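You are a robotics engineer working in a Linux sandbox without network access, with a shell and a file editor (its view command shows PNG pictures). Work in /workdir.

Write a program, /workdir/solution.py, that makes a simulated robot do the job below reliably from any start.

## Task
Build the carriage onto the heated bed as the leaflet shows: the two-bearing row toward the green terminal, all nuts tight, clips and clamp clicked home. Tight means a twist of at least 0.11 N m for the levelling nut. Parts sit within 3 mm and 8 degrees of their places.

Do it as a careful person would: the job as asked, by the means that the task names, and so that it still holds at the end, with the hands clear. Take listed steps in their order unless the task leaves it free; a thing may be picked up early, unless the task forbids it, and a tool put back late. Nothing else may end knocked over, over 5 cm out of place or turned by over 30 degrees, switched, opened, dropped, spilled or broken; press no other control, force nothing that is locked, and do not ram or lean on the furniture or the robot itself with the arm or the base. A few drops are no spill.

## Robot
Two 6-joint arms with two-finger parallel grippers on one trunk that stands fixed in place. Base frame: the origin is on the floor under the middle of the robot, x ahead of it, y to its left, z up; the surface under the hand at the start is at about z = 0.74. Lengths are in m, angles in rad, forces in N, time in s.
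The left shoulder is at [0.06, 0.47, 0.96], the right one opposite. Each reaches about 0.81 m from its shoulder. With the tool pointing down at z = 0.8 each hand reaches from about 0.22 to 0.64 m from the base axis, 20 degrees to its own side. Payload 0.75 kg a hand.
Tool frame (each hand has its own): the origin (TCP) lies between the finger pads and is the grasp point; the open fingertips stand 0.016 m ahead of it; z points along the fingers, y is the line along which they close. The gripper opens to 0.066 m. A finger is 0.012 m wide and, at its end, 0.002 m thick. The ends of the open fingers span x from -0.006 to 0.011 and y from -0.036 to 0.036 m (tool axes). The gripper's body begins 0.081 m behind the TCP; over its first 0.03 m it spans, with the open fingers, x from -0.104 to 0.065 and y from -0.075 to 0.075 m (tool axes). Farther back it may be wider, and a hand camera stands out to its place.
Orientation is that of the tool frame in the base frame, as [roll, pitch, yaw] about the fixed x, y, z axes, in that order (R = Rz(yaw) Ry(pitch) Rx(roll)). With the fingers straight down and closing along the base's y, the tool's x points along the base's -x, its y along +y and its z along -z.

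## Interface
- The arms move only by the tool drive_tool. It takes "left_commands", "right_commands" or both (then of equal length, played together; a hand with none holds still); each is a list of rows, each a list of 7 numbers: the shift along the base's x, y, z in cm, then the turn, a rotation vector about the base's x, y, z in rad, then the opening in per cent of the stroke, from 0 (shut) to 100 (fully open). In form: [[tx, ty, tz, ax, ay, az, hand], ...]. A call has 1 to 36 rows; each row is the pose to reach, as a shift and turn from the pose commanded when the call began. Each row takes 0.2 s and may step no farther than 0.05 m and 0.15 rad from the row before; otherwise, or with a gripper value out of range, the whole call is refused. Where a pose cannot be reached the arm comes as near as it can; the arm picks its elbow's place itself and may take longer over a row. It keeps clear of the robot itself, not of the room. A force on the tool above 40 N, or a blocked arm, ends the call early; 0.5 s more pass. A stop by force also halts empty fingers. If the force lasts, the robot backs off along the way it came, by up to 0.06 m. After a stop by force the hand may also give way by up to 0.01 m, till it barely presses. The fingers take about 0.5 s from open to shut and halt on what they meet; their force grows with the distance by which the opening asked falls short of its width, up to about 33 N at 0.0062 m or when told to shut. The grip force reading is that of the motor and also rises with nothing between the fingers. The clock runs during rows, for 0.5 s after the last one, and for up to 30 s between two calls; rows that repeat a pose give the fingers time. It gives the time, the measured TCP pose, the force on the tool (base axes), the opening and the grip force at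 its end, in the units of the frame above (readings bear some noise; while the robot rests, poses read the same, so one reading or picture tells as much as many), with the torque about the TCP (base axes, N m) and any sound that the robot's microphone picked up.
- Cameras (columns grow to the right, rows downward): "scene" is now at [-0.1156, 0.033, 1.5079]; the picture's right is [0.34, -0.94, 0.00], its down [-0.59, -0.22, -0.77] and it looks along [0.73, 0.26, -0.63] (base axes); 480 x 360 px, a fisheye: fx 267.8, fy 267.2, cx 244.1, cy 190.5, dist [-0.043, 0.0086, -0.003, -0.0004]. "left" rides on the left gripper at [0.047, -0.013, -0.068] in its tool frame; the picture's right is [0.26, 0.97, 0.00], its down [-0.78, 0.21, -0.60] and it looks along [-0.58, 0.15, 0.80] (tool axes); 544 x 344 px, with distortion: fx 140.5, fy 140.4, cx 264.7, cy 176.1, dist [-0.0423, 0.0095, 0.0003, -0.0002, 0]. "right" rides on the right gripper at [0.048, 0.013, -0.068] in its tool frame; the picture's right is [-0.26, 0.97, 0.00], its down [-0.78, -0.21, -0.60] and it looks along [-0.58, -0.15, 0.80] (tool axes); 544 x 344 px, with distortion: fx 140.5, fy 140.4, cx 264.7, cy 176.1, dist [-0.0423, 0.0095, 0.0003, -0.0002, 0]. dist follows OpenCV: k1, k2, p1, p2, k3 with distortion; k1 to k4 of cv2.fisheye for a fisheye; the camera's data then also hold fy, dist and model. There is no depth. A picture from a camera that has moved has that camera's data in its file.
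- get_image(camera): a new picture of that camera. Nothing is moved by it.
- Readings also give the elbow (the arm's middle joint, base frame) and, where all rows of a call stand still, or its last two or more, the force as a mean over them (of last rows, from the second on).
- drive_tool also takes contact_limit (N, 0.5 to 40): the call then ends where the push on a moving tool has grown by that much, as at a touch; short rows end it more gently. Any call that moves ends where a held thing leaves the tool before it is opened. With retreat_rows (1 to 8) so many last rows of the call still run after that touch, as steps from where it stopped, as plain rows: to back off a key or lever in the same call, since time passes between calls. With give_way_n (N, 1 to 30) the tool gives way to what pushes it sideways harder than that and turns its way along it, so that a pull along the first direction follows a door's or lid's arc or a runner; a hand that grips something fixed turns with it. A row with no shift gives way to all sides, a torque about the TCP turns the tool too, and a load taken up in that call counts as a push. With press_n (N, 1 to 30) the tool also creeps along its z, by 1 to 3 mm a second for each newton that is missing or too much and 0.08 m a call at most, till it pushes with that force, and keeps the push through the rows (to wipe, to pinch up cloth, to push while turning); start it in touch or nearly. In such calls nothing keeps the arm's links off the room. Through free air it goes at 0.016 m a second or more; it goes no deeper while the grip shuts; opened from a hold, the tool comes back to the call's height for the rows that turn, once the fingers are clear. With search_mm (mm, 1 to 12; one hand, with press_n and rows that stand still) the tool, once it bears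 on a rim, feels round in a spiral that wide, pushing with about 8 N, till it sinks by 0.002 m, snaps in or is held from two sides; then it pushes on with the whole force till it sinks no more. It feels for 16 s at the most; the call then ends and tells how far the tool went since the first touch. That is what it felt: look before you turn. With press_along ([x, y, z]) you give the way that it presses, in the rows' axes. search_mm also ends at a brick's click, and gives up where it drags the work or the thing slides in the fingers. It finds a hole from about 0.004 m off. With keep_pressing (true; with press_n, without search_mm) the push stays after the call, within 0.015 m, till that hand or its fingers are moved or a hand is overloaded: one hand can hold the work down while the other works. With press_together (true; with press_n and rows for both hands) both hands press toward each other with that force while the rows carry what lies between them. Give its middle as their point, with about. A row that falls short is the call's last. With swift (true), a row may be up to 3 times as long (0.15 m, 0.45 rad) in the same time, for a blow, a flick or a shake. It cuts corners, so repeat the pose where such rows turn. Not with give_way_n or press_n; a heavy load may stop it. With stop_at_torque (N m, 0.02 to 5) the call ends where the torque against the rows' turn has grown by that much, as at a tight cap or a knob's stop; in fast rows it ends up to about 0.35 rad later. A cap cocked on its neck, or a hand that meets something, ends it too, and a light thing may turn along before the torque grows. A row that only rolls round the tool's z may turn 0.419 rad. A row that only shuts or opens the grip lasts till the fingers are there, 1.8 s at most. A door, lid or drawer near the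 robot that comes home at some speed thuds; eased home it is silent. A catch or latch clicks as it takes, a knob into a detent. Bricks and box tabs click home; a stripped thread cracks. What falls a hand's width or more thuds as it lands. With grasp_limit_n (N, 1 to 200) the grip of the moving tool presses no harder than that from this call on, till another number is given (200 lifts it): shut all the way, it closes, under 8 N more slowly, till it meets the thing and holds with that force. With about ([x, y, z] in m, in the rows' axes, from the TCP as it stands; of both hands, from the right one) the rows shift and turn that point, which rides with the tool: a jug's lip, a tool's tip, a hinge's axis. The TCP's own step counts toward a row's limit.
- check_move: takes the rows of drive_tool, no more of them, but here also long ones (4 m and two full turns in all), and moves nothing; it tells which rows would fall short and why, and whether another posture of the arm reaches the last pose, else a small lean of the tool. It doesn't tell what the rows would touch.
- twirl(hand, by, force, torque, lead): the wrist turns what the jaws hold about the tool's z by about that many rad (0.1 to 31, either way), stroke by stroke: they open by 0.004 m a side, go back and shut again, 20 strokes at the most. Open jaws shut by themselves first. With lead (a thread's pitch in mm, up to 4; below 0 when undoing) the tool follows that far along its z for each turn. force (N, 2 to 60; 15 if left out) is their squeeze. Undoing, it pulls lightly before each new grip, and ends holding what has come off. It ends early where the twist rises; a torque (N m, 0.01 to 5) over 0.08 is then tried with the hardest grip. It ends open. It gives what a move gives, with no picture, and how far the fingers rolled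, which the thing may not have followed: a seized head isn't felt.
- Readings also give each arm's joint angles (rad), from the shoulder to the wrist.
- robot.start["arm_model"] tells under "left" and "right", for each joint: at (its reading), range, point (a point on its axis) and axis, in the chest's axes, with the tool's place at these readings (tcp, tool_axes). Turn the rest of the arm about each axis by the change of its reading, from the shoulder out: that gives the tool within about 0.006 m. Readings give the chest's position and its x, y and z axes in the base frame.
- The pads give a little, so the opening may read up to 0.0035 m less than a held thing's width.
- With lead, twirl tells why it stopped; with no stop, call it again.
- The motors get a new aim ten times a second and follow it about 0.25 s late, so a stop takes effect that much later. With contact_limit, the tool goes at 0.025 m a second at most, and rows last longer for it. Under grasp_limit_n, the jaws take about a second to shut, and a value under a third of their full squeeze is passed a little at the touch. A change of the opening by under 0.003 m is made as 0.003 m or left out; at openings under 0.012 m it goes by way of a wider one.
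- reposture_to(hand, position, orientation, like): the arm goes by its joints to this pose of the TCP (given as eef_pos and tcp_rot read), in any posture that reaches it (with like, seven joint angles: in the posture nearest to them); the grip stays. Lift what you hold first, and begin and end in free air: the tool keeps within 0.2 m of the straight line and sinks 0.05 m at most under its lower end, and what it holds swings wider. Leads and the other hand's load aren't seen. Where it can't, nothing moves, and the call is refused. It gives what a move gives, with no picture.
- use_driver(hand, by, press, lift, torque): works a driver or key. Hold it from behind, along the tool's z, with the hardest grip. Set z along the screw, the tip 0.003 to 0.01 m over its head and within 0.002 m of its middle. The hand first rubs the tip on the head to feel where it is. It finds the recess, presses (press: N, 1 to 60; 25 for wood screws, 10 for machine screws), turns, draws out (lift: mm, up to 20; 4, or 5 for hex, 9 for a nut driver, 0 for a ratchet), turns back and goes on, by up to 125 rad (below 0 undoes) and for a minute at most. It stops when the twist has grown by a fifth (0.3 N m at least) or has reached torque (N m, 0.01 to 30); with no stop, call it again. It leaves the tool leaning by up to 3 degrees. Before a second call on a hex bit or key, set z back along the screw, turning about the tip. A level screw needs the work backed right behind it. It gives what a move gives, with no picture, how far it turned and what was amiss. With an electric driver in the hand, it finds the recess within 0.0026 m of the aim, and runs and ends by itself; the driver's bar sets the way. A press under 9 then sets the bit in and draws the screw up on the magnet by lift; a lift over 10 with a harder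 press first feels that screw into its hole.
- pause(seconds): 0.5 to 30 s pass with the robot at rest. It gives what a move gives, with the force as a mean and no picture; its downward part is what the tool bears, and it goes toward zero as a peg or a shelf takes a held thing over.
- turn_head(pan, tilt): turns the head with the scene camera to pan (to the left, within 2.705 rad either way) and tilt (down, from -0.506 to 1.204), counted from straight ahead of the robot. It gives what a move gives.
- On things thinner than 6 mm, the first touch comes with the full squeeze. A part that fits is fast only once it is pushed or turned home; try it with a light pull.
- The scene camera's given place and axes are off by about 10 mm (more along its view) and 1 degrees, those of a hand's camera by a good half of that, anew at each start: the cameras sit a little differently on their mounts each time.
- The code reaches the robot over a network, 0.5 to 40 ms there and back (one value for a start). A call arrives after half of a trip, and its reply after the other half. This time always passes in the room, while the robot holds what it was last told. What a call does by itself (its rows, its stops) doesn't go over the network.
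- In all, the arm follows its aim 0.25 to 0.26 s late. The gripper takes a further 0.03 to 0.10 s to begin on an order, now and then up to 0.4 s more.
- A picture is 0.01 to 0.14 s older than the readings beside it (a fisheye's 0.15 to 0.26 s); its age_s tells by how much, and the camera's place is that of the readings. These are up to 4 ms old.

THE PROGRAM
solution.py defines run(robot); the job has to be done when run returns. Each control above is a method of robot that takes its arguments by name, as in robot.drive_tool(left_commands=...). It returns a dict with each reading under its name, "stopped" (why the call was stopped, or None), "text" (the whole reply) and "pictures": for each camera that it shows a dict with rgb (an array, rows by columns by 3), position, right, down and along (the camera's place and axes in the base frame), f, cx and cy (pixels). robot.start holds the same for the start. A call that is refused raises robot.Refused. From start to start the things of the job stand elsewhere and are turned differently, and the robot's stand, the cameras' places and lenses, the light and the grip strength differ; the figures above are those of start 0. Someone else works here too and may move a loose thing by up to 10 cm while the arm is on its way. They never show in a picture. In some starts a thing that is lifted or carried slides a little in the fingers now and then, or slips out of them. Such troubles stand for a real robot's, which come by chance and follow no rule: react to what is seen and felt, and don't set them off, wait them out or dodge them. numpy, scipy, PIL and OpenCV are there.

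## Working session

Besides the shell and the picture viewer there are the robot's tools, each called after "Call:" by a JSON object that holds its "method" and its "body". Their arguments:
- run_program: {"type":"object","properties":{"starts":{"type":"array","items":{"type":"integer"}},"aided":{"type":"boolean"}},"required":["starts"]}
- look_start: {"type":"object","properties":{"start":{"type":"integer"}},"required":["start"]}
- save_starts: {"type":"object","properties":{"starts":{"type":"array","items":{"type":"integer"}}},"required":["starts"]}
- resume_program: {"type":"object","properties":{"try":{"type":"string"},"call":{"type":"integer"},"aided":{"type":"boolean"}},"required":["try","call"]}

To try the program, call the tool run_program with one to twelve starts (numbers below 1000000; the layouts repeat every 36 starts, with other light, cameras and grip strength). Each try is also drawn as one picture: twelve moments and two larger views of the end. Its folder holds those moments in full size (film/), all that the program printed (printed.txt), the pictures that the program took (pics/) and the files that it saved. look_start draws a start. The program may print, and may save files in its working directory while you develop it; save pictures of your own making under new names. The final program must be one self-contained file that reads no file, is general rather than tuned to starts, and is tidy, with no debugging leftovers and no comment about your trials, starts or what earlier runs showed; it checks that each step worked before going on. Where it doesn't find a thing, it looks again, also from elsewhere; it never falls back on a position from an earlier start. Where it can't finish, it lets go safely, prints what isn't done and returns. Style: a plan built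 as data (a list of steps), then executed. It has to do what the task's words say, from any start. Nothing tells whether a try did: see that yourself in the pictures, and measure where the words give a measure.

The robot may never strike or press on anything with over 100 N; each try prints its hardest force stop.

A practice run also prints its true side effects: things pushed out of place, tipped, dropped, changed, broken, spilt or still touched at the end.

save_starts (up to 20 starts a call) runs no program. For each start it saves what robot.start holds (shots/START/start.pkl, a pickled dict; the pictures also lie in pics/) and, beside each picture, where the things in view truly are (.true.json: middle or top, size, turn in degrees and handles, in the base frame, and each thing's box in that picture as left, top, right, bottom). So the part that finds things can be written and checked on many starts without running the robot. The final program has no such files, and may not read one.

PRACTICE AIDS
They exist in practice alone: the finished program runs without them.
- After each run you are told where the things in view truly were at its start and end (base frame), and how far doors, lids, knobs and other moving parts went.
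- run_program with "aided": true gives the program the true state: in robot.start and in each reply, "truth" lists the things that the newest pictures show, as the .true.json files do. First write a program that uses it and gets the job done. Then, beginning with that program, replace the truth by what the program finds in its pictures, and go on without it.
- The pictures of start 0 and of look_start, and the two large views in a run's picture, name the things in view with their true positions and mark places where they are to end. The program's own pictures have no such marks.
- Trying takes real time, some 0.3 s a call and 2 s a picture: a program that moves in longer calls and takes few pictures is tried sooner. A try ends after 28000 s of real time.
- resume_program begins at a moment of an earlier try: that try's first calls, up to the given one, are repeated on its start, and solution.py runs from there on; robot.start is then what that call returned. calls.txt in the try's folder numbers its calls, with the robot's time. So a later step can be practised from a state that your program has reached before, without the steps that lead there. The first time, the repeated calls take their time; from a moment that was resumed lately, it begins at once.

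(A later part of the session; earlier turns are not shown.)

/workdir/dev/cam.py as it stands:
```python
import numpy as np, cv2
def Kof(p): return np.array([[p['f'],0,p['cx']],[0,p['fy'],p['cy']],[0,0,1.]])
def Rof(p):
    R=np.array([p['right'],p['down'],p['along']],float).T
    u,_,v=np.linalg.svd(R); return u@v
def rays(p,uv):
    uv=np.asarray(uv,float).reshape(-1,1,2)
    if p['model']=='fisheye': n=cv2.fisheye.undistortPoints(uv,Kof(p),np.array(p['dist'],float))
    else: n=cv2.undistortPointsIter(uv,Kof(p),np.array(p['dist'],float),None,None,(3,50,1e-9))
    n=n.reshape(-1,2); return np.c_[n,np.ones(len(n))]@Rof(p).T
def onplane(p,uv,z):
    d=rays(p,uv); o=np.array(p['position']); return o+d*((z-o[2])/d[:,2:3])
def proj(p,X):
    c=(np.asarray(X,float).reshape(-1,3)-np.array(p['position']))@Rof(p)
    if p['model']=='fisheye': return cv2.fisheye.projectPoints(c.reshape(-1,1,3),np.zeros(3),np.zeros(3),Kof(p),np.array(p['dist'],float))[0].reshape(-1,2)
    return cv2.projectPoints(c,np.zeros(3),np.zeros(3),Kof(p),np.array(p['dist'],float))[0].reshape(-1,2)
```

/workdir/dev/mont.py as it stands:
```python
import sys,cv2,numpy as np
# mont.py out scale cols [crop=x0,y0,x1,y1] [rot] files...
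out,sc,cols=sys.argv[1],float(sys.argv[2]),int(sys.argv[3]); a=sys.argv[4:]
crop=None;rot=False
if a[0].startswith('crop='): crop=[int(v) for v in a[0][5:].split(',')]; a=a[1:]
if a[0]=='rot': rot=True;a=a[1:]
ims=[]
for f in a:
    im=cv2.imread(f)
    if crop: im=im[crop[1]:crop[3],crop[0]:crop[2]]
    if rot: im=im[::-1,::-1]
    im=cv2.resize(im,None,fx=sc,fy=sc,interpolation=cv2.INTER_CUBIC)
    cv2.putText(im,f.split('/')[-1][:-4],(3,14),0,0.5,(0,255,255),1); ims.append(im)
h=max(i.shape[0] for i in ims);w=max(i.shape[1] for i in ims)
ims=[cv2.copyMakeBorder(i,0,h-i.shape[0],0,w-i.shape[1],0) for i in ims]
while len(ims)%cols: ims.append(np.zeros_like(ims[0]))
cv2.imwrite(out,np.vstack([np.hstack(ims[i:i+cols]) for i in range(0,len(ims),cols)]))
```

Call:
{"method": "run_program", "body": {"starts": [0], "aided": true}}

```text
start 0: the program ran to its end; ended at 112 s after 68 calls; force stops 0; side effects: none; picture: runs/005_start0/film.png
truly, at the start (base frame, m): heated bed middle [0.537, -0.011, 0.76], turned -91.0 degrees; carriage plate middle [0.498, 0.256, 0.762], turned -101.0 degrees; silicone spacer middle [0.322, 0.106, 0.749], turned -26.0 degrees; silicone spacer middle [0.396, 0.081, 0.749], turned -180.0 degrees; silicone spacer middle [0.394, -0.044, 0.749], turned 157.0 degrees; silicone spacer middle [0.362, 0.29, 0.749], turned 53.0 degrees; linear bearing middle [0.404, -0.196, 0.752], turned -158.0 degrees; linear bearing middle [0.441, -0.181, 0.752], turned -158.0 degrees; linear bearing middle [0.478, -0.165, 0.752], turned -158.0 degrees; levelling nut middle [0.31, -0.091, 0.748], turned -40.0 degrees; levelling nut middle [0.318, -0.247, 0.748], turned 1.0 degrees; levelling nut middle [0.595, -0.193, 0.748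], turned 178.0 degrees; levelling nut middle [0.654, -0.222, 0.748], turned -15.0 degrees; bearing clip middle [0.359, 0.166, 0.747], turned 5.0 degrees; bearing clip middle [0.495, -0.269, 0.747], turned -59.0 degrees; bearing clip middle [0.555, -0.25, 0.747], turned -18.0 degrees
truly, at the end (base frame, m): heated bed middle [0.537, -0.011, 0.76], turned -91.0 degrees; carriage plate middle [0.498, 0.256, 0.762], turned -101.0 degrees; silicone spacer middle [0.322, 0.106, 0.749], turned -26.0 degrees; silicone spacer middle [0.396, 0.081, 0.749], turned -180.0 degrees; silicone spacer middle [0.394, -0.044, 0.749], turned 157.0 degrees; linear bearing middle [0.404, -0.196, 0.752], turned -158.0 degrees; linear bearing middle [0.441, -0.181, 0.752], turned -158.0 degrees; linear bearing middle [0.478, -0.165, 0.752], turned -158.0 degrees; levelling nut middle [0.31, -0.091, 0.748], turned -40.0 degrees; levelling nut middle [0.318, -0.247, 0.748], turned 1.0 degrees; levelling nut middle [0.595, -0.193, 0.748], turned 178.0 degrees; levelling nut middle [0.654, -0.222, 0.748], turned -15.0 degrees; bearing clip middle [0.359, 0.166, 0.747], turned 5.0 degrees; bearing clip middle [0.495, -0.269, 0.747], turned -59.0 degrees; bearing clip middle [0.555, -0.25, 0.747], turned -18.0 degrees; belt clamp middle [0.398, 0.031, 0.746], turned 86.0 degrees
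9 None
go left [0.498 0.256 0.8  ] err [-0.6  1.1  6.5] [ 0.8 -0.5 -0.1] F [1.9, -1.3, 3.7] w 0.0659 None
go left [0.498 0.256 0.8  ] err [-5.   0.2  0.5] [-0.4  0.5  0.4] F [-0.5, -0.6, 0.2] w 0.0659 None
go left [0.498 0.256 0.8  ] err [-5.7  0.8  2.1] [-0.1  2.3  0.4] F [-6.6, 3.1, 0.4] w 0.0659 None
go left [0.46  0.256 0.84 ] err [-1.1  3.  -3.9] [-0.1  0.8  0.3] F [9.1, -4.0, -3.3] w 0.0659 None
go left [0.39 0.23 0.81] err [-2.5  1.4 -1.8] [0.1 0.6 0.1] F [6.5, -4.3, -3.2] w 0.0659 None
go left [0.39 0.23 0.78] err [-0.8  3.7  0.1] [ 0.1  0.1 -0. ] F [4.2, -3.2, -2.3] w 0.0659 None
go left [0.359 0.166 0.79 ] err [-3.9  4.3  4.5] [-0.3 -0.3  0.3] F [-4.9, 4.5, 1.2] w 0.0659 None
go left [0.359 0.166 0.79 ] err [-4.9  3.1  4.4] [0.  1.8 0.3] F [-4.8, 4.6, 2.1] w 0.0659 None
go left [0.39 0.04 0.79] err [-2.   5.1  0.2] [0.4 1.8 0.1] F [-6.5, 10.0, 1.1] w 0.0659 None
go left [0.39 0.04 0.79] err [-1.3  5.  -5.8] [ 0.3  0.4 -0.1] F [5.5, -6.4, -2.4] w 0.0659 None
go left [0.39 0.04 0.79] err [-1.8  6.7 -4.6] [ 1.6 -0.3  0.1] F [-0.2, 2.9, -0.2] w 0.0659 None
go left [0.46 0.03 0.83] err [-3.8  1.8 -1.6] [ 0.2 -0.1  0.1] F [-12.5, 13.5, 0.6] w 0.0659 None
go left [0.52 0.03 0.83] err [-4.4  1.6 -3.5] [-0.   1.6 -0.2] F [-11.0, 9.0, 0.4] w 0.0659 None
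go left [0.52 0.03 0.88] err [ -5.6   2.4 -21.8] [ 1.   2.9 -0.3] F [-0.2, -0.4, -4.3] w 0.0659 None
go left [0.35 0.3  0.95] err [-0.1 -1.9  1.9] [-0.6  0.2 -0.8] F [6.7, -4.4, 0.4] w 0.0659 None
go right [ 0.31  -0.091  0.85 ] err [-3.2 -6.6 -1.5] [-0.5  0.  -0. ] F [-4.1, -6.9, 1.4] w 0.0659 None
go right [ 0.31  -0.091  0.79 ] err [-0.2 -1.7  3. ] [ 0.3 -0.6 -0. ] F [0.8, 0.9, 2.4] w 0.0659 None
go right [ 0.31  -0.091  0.78 ] err [-0.1 -4.7 -5.4] [-0.   0.7  0.2] F [3.1, 4.2, -5.2] w 0.0659 None
go right [ 0.38 -0.15  0.85] err [-6.5 -3.9 -5.7] [-0.6  0.5  0.1] F [-4.4, -2.7, -1.3] w 0.0659 None
go right [ 0.43  -0.185  0.8  ] err [-7.2 -3.2 -0.9] [-0.   0.3 -0.2] F [-6.0, -4.2, 1.4] w 0.0659 None
go right [ 0.43  -0.185  0.8  ] err [-5.5 -2.2 -1.5] [-0.1  2.  -0.4] F [-2.5, -1.9, 1.5] w 0.0659 None
go right [ 0.495 -0.269  0.79 ] err [-7.2 -0.6 -0.9] [0.6 0.8 0.5] F [-6.4, -2.5, 1.7] w 0.0659 None
go right [ 0.495 -0.269  0.79 ] err [-4.4 -4.6 -1.3] [-0.8  0.   0.3] F [-4.0, -3.2, 1.7] w 0.0659 None
go right [ 0.595 -0.193  0.79 ] err [-6.3 -6.8 -5.8] [0.2 1.1 0.1] F [-8.3, -3.8, 2.7] w 0.0659 None
go right [ 0.5  -0.05  0.84] err [-3.7 -4.4 -5.7] [ 0.1  1.1 -0.3] F [-13.1, -13.0, -0.1] w 0.0659 None
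```

```bash
cd /workdir; ls runs/005_start0 runs/005_start0/pics | grep -v json | tr '\n' ' '; P=runs/005_start0/pics; F=($(ls $P/*.png | grep -v 000_)); python3 dev/mont.py /tmp/m.png 1.7 2 rot ${F[@]:0:6};  python3 dev/mont.py /tmp/m2.png 1.7 2 rot ${F[@]:6:6}
```

```text
runs/005_start0: calls.txt film film.png log.pkl pics printed.txt solution.py  runs/005_start0/pics: 000_left.png 000_right.png 000_scene.png 004_left.png 006_left.png 010_left.png 012_left.png 016_left.png 020_left.png 024_left.png 026_left.png 029_left.png 031_left.png 035_left.png 037_left.png 041_left.png 043_left.png 046_left.png 048_left.png 050_left.png 055_right.png 058_right.png 062_right.png 066_right.png 068_right.png 072_right.png 074_right.png 078_right.png 082_right.png 084_right.png 
```

View /tmp/m.png

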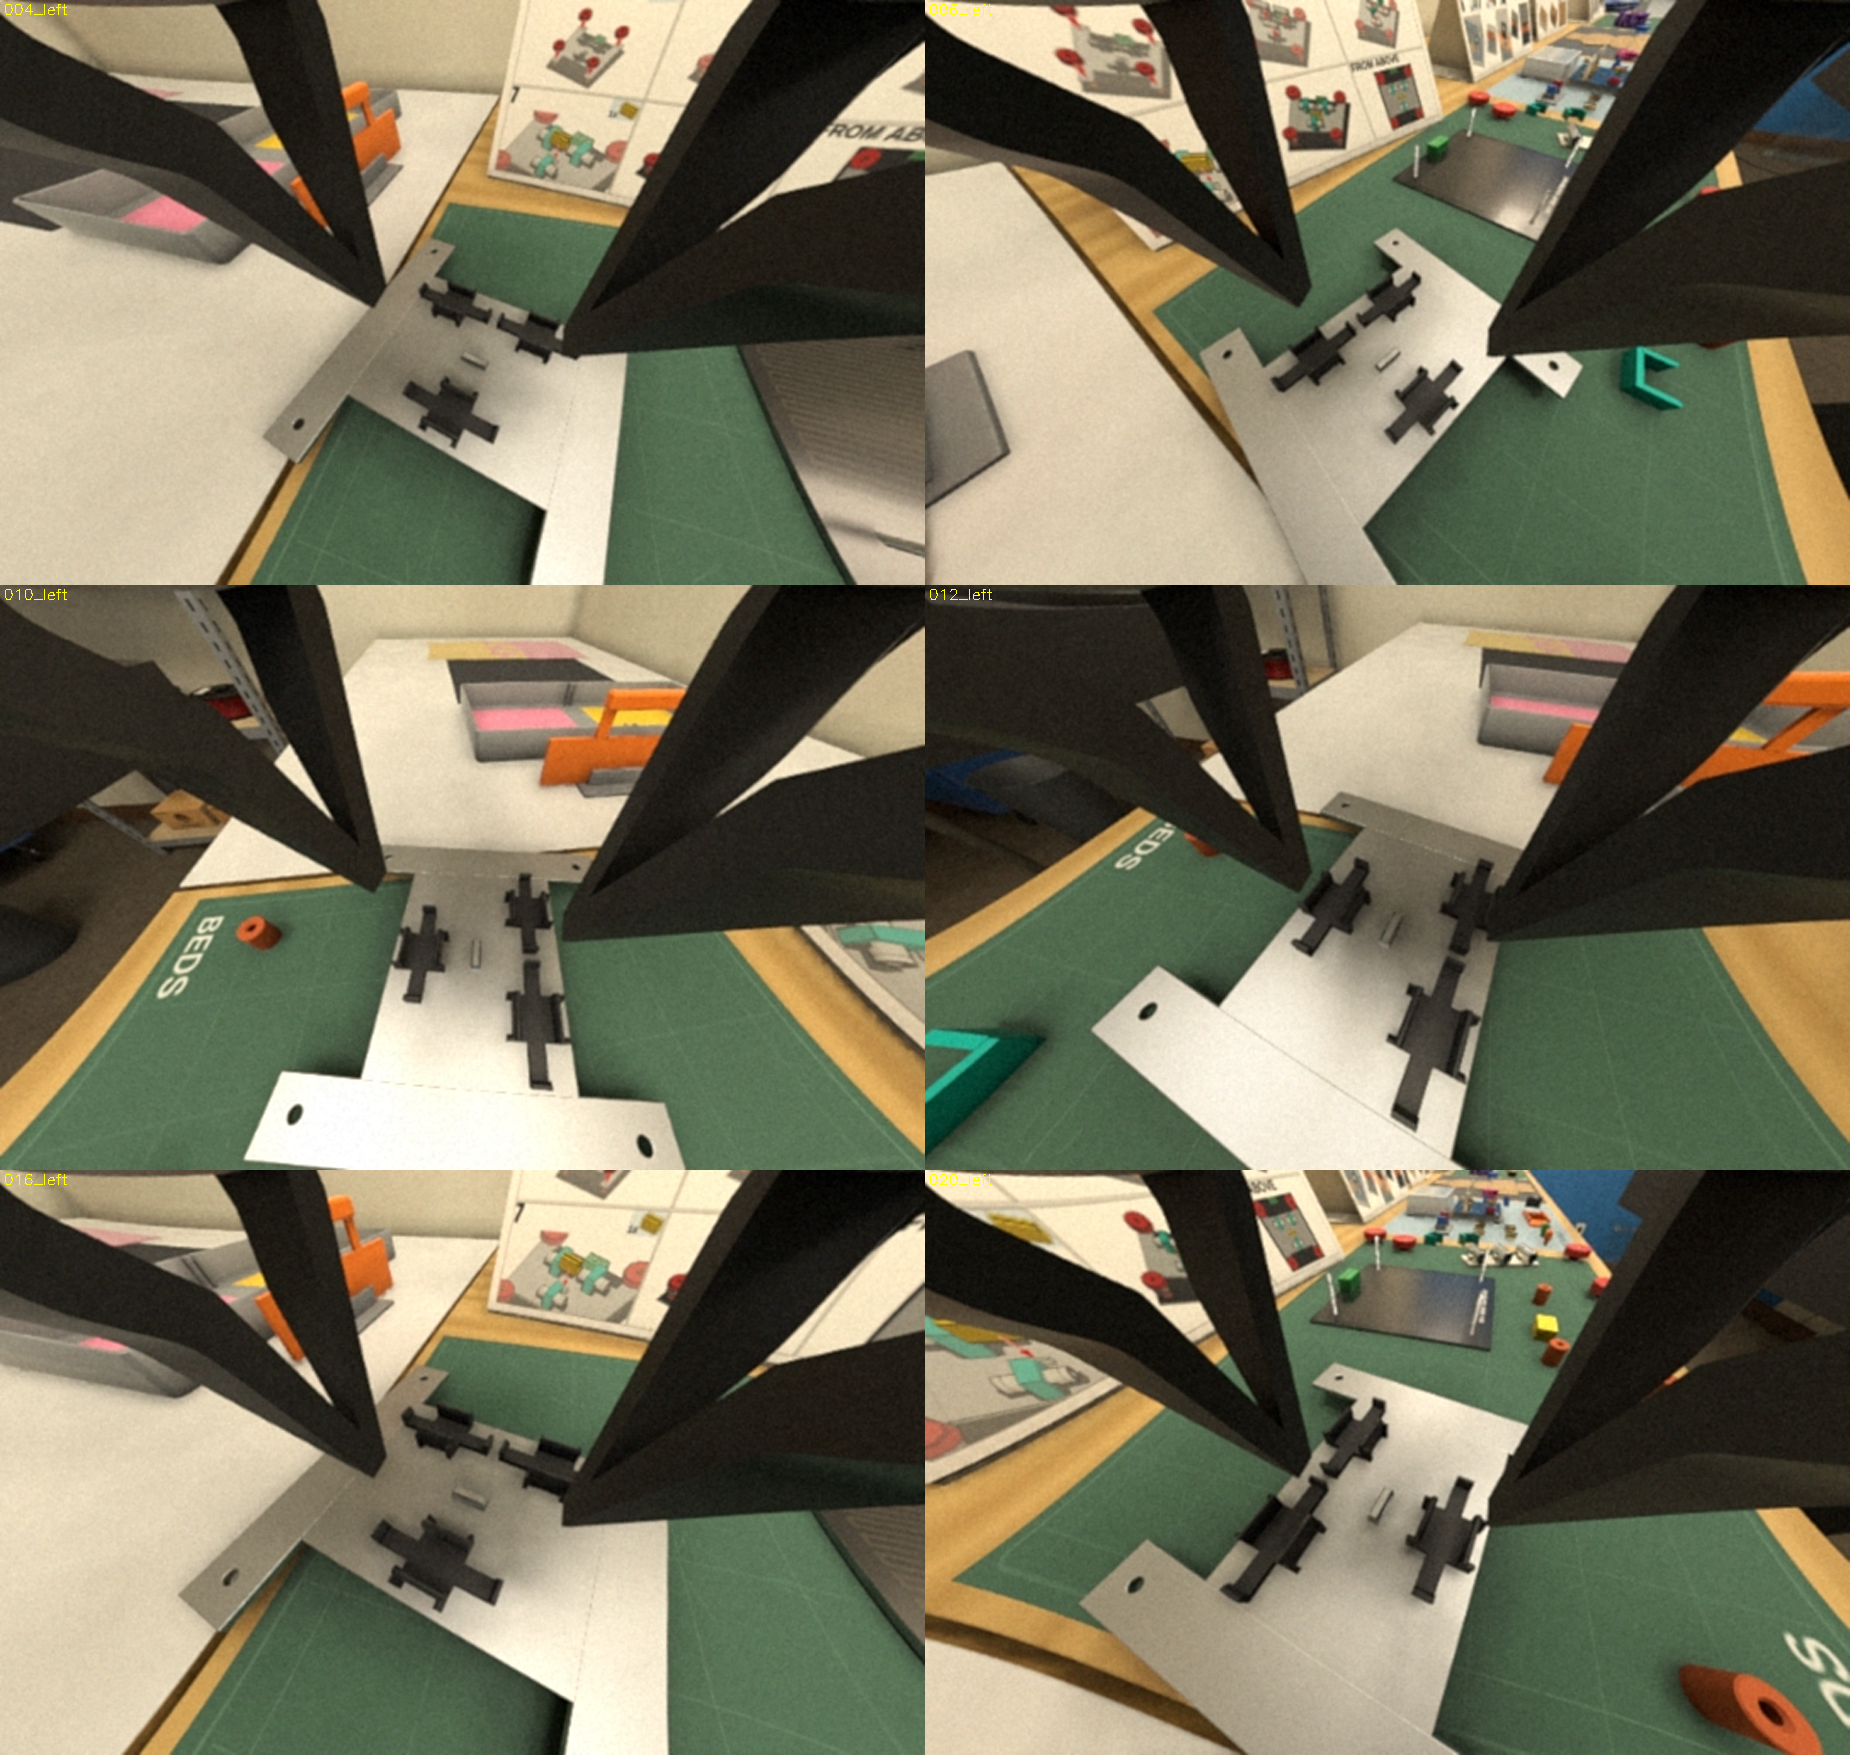

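View /tmp/m2.png

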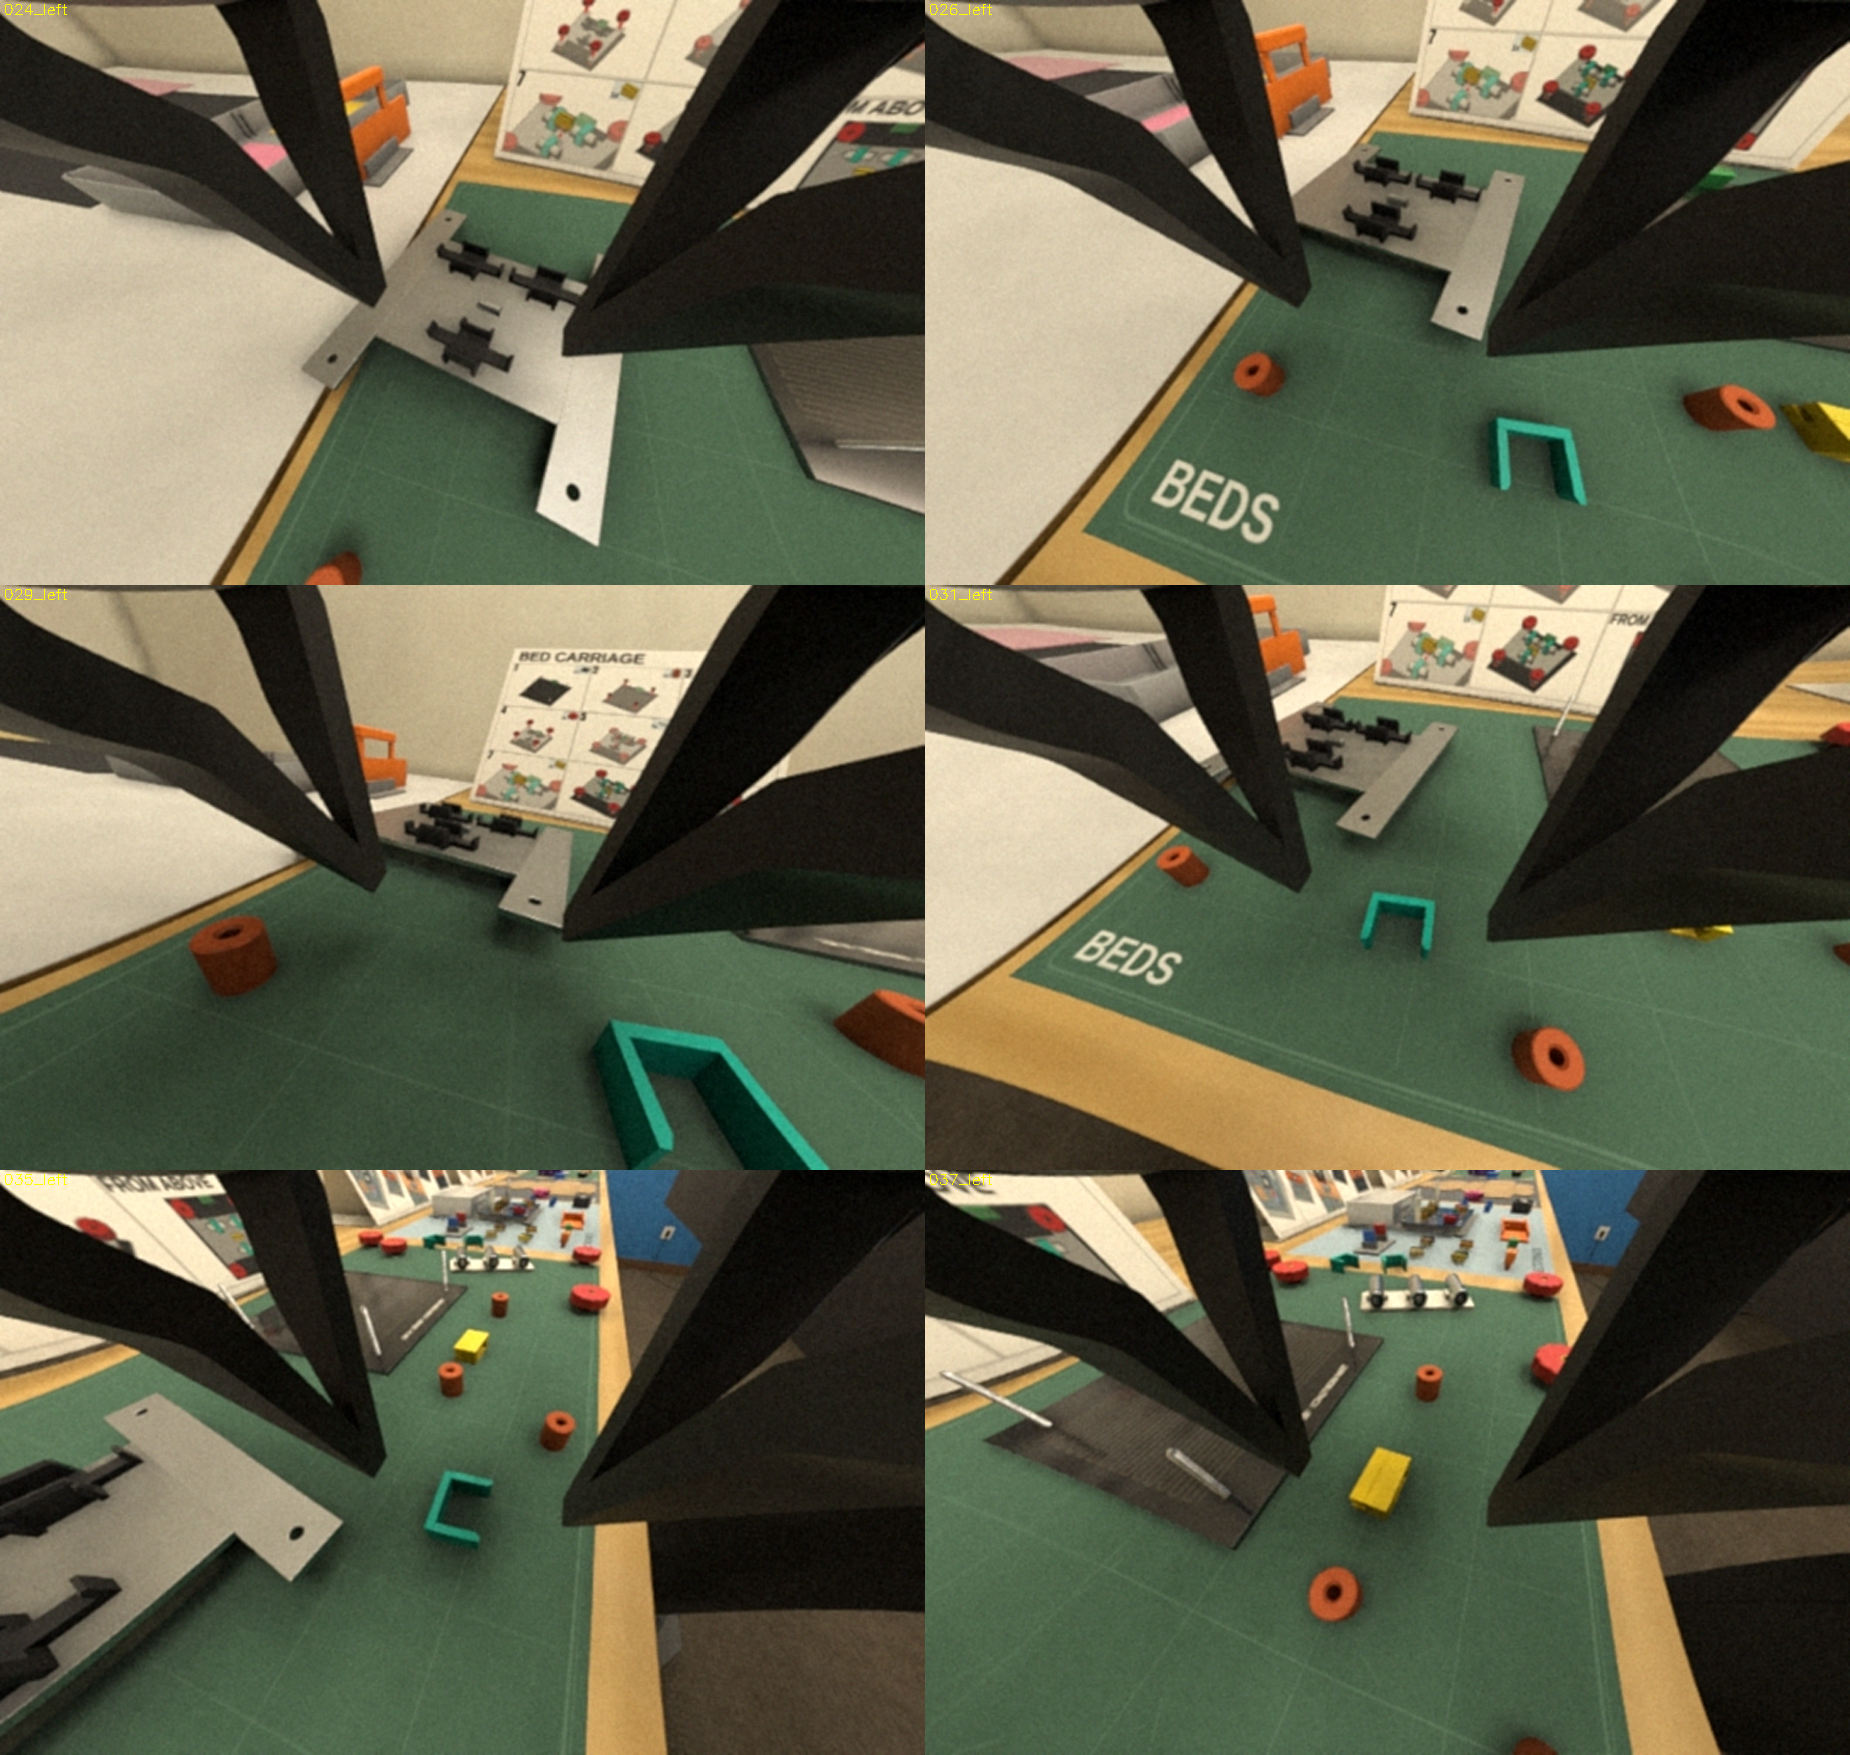

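```bash
cd /workdir; P=runs/005_start0/pics; F=($(ls $P/*.png | grep -v 000_)); python3 dev/mont.py /tmp/m.png 1.15 3 rot ${F[@]:12:15}
```

```text
(no output)
```

View /tmp/m.png

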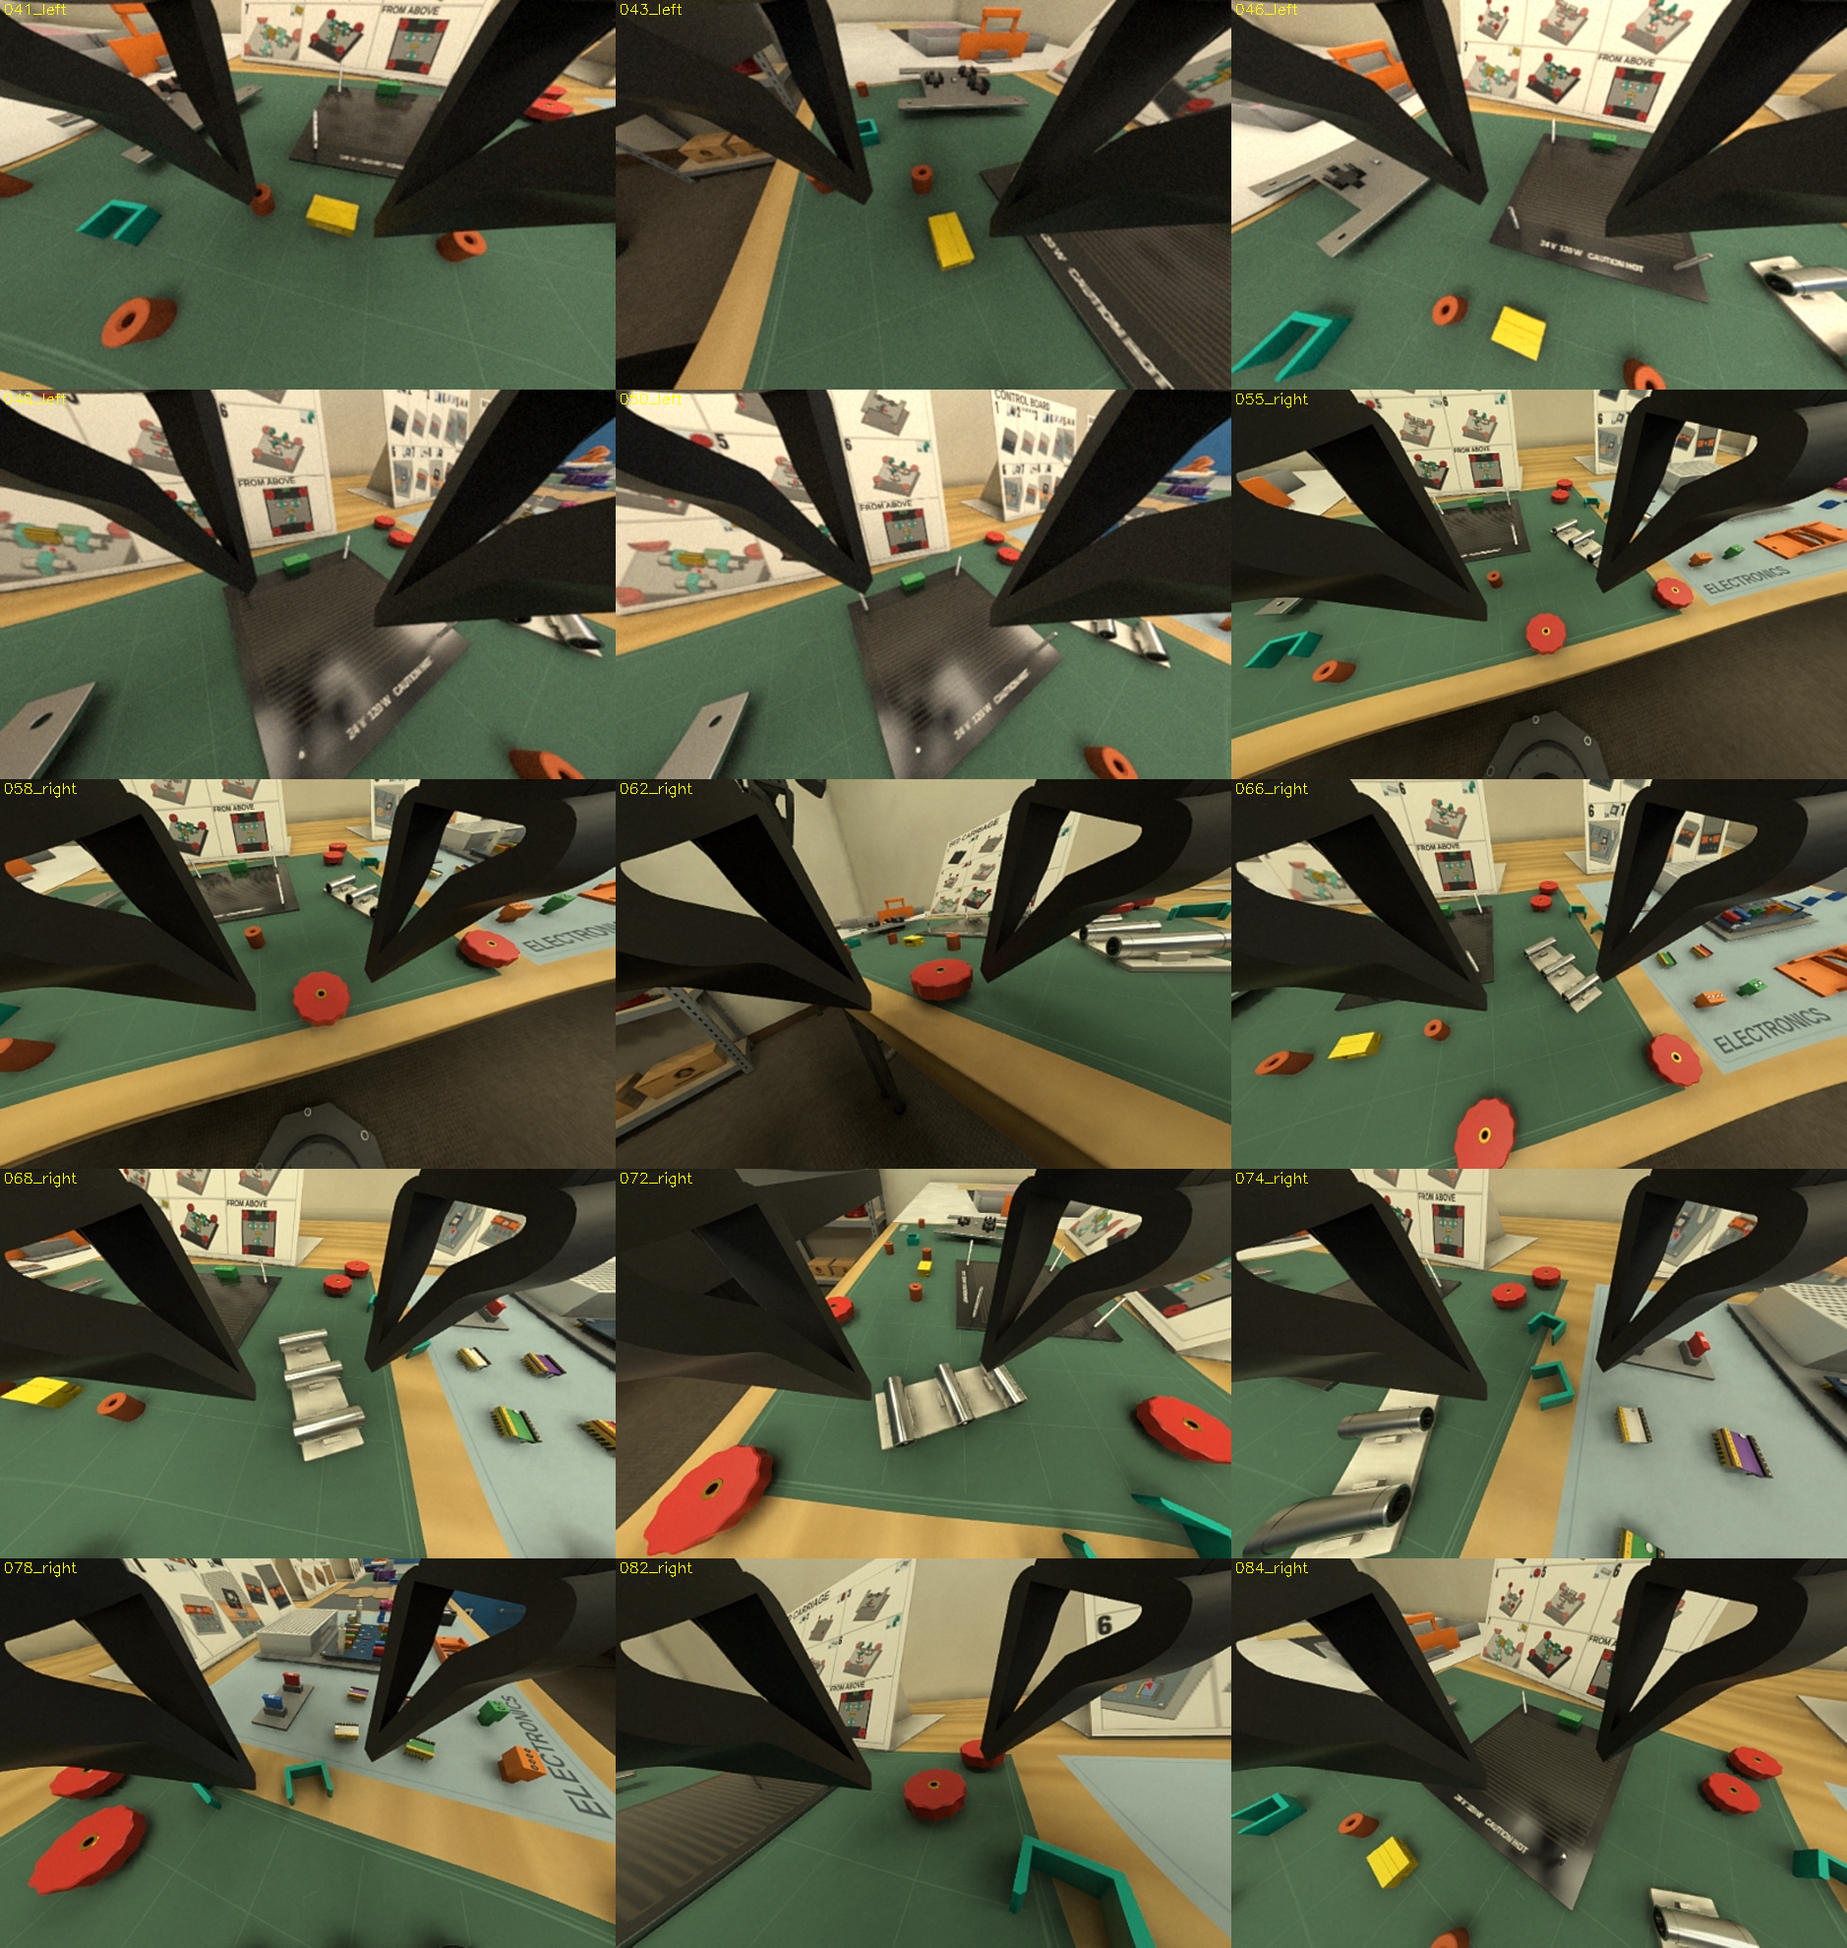

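```bash
cd /workdir/dev; cat > ortho.py <<'E'
from cam import *
import pickle
def ortho(p,x0,x1,y0,y1,res=0.001,z=0.74):
    xs=np.arange(x1,x0,-res);ys=np.arange(y1,y0,-res)
    X=np.stack(np.meshgrid(xs,ys,indexing='ij'),-1); X=np.concatenate([X,np.full(X.shape[:2]+(1,),z)],-1)
    uv=proj(p,X.reshape(-1,3)).reshape(X.shape[:2]+(2,)).astype(np.float32)
    c=(X-np.array(p['position']))@Rof(p); uv[c[...,2]<0.35*np.linalg.norm(c,axis=-1)]=-10
    return cv2.remap(p['rgb'],uv[...,0],uv[...,1],cv2.INTER_CUBIC)
def pics(run): return [e for e in pickle.load(open(f'/workdir/runs/{run}/log.pkl','rb')) if e[0]=='pic']
if __name__=='__main__':
    P=pics('005_start0')
    ims=[ortho(P[i][5],0.22,0.72,-0.3,0.4,0.0011) for i in [7,11,14,17,20,26]]
    ims=[np.clip((i.astype(float)-30)*1.8,0,255).astype(np.uint8) for i in ims]
    cv2.imwrite('/tmp/m.png',np.vstack([np.hstack(ims[:3]),np.hstack(ims[3:])])[...,::-1])
E
python3 ortho.py
```

```text
(no output)
```

View /tmp/m.png

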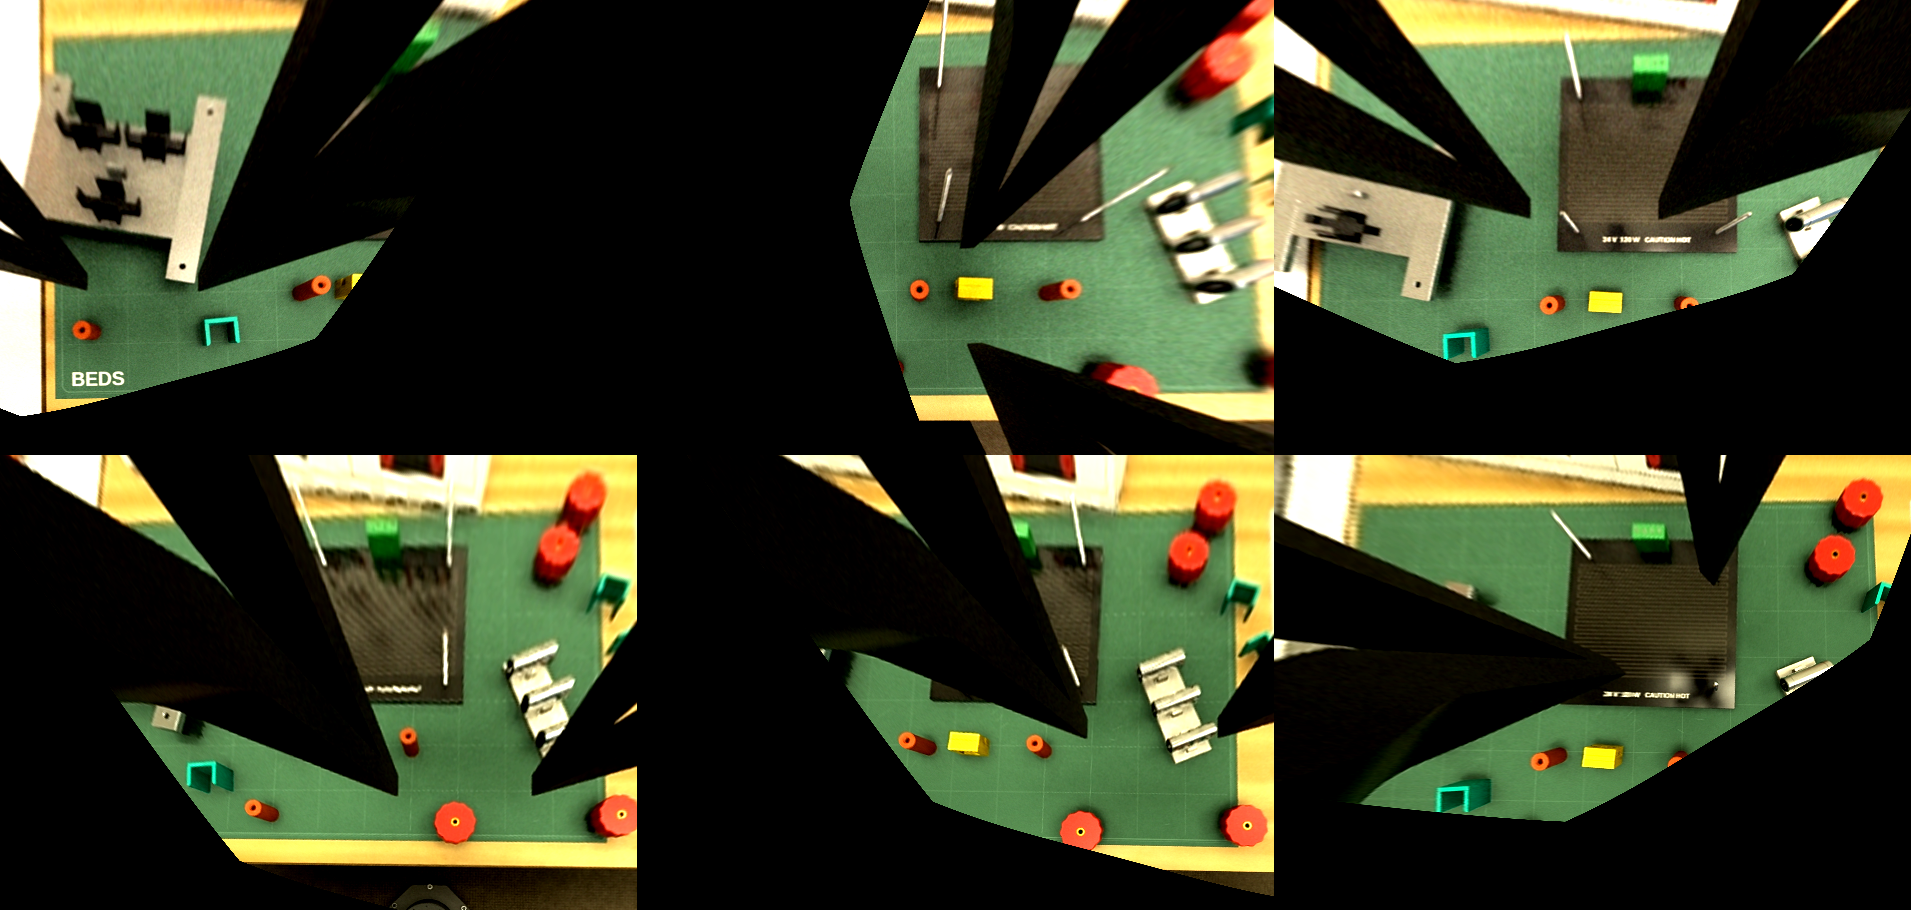

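```bash
cd /workdir/dev; python3 - <<'E'
from ortho import *
P=pics('005_start0')
ims=[ortho(P[7][5],0.26,0.48,0.05,0.37,0.0004),ortho(P[21][5],0.26,0.48,-0.3,0.02,0.0004)]
out=[]
for i in ims:
    g=i.astype(np.float32).sum(2); g=cv2.GaussianBlur(g,(0,0),1.5)/(cv2.GaussianBlur(g,(0,0),8)+1)
    out.append(np.clip((g-1)*1200+128,0,255).astype(np.uint8))
cv2.imwrite('/tmp/m.png',np.hstack(out))
E
```

```text
(no output)
```

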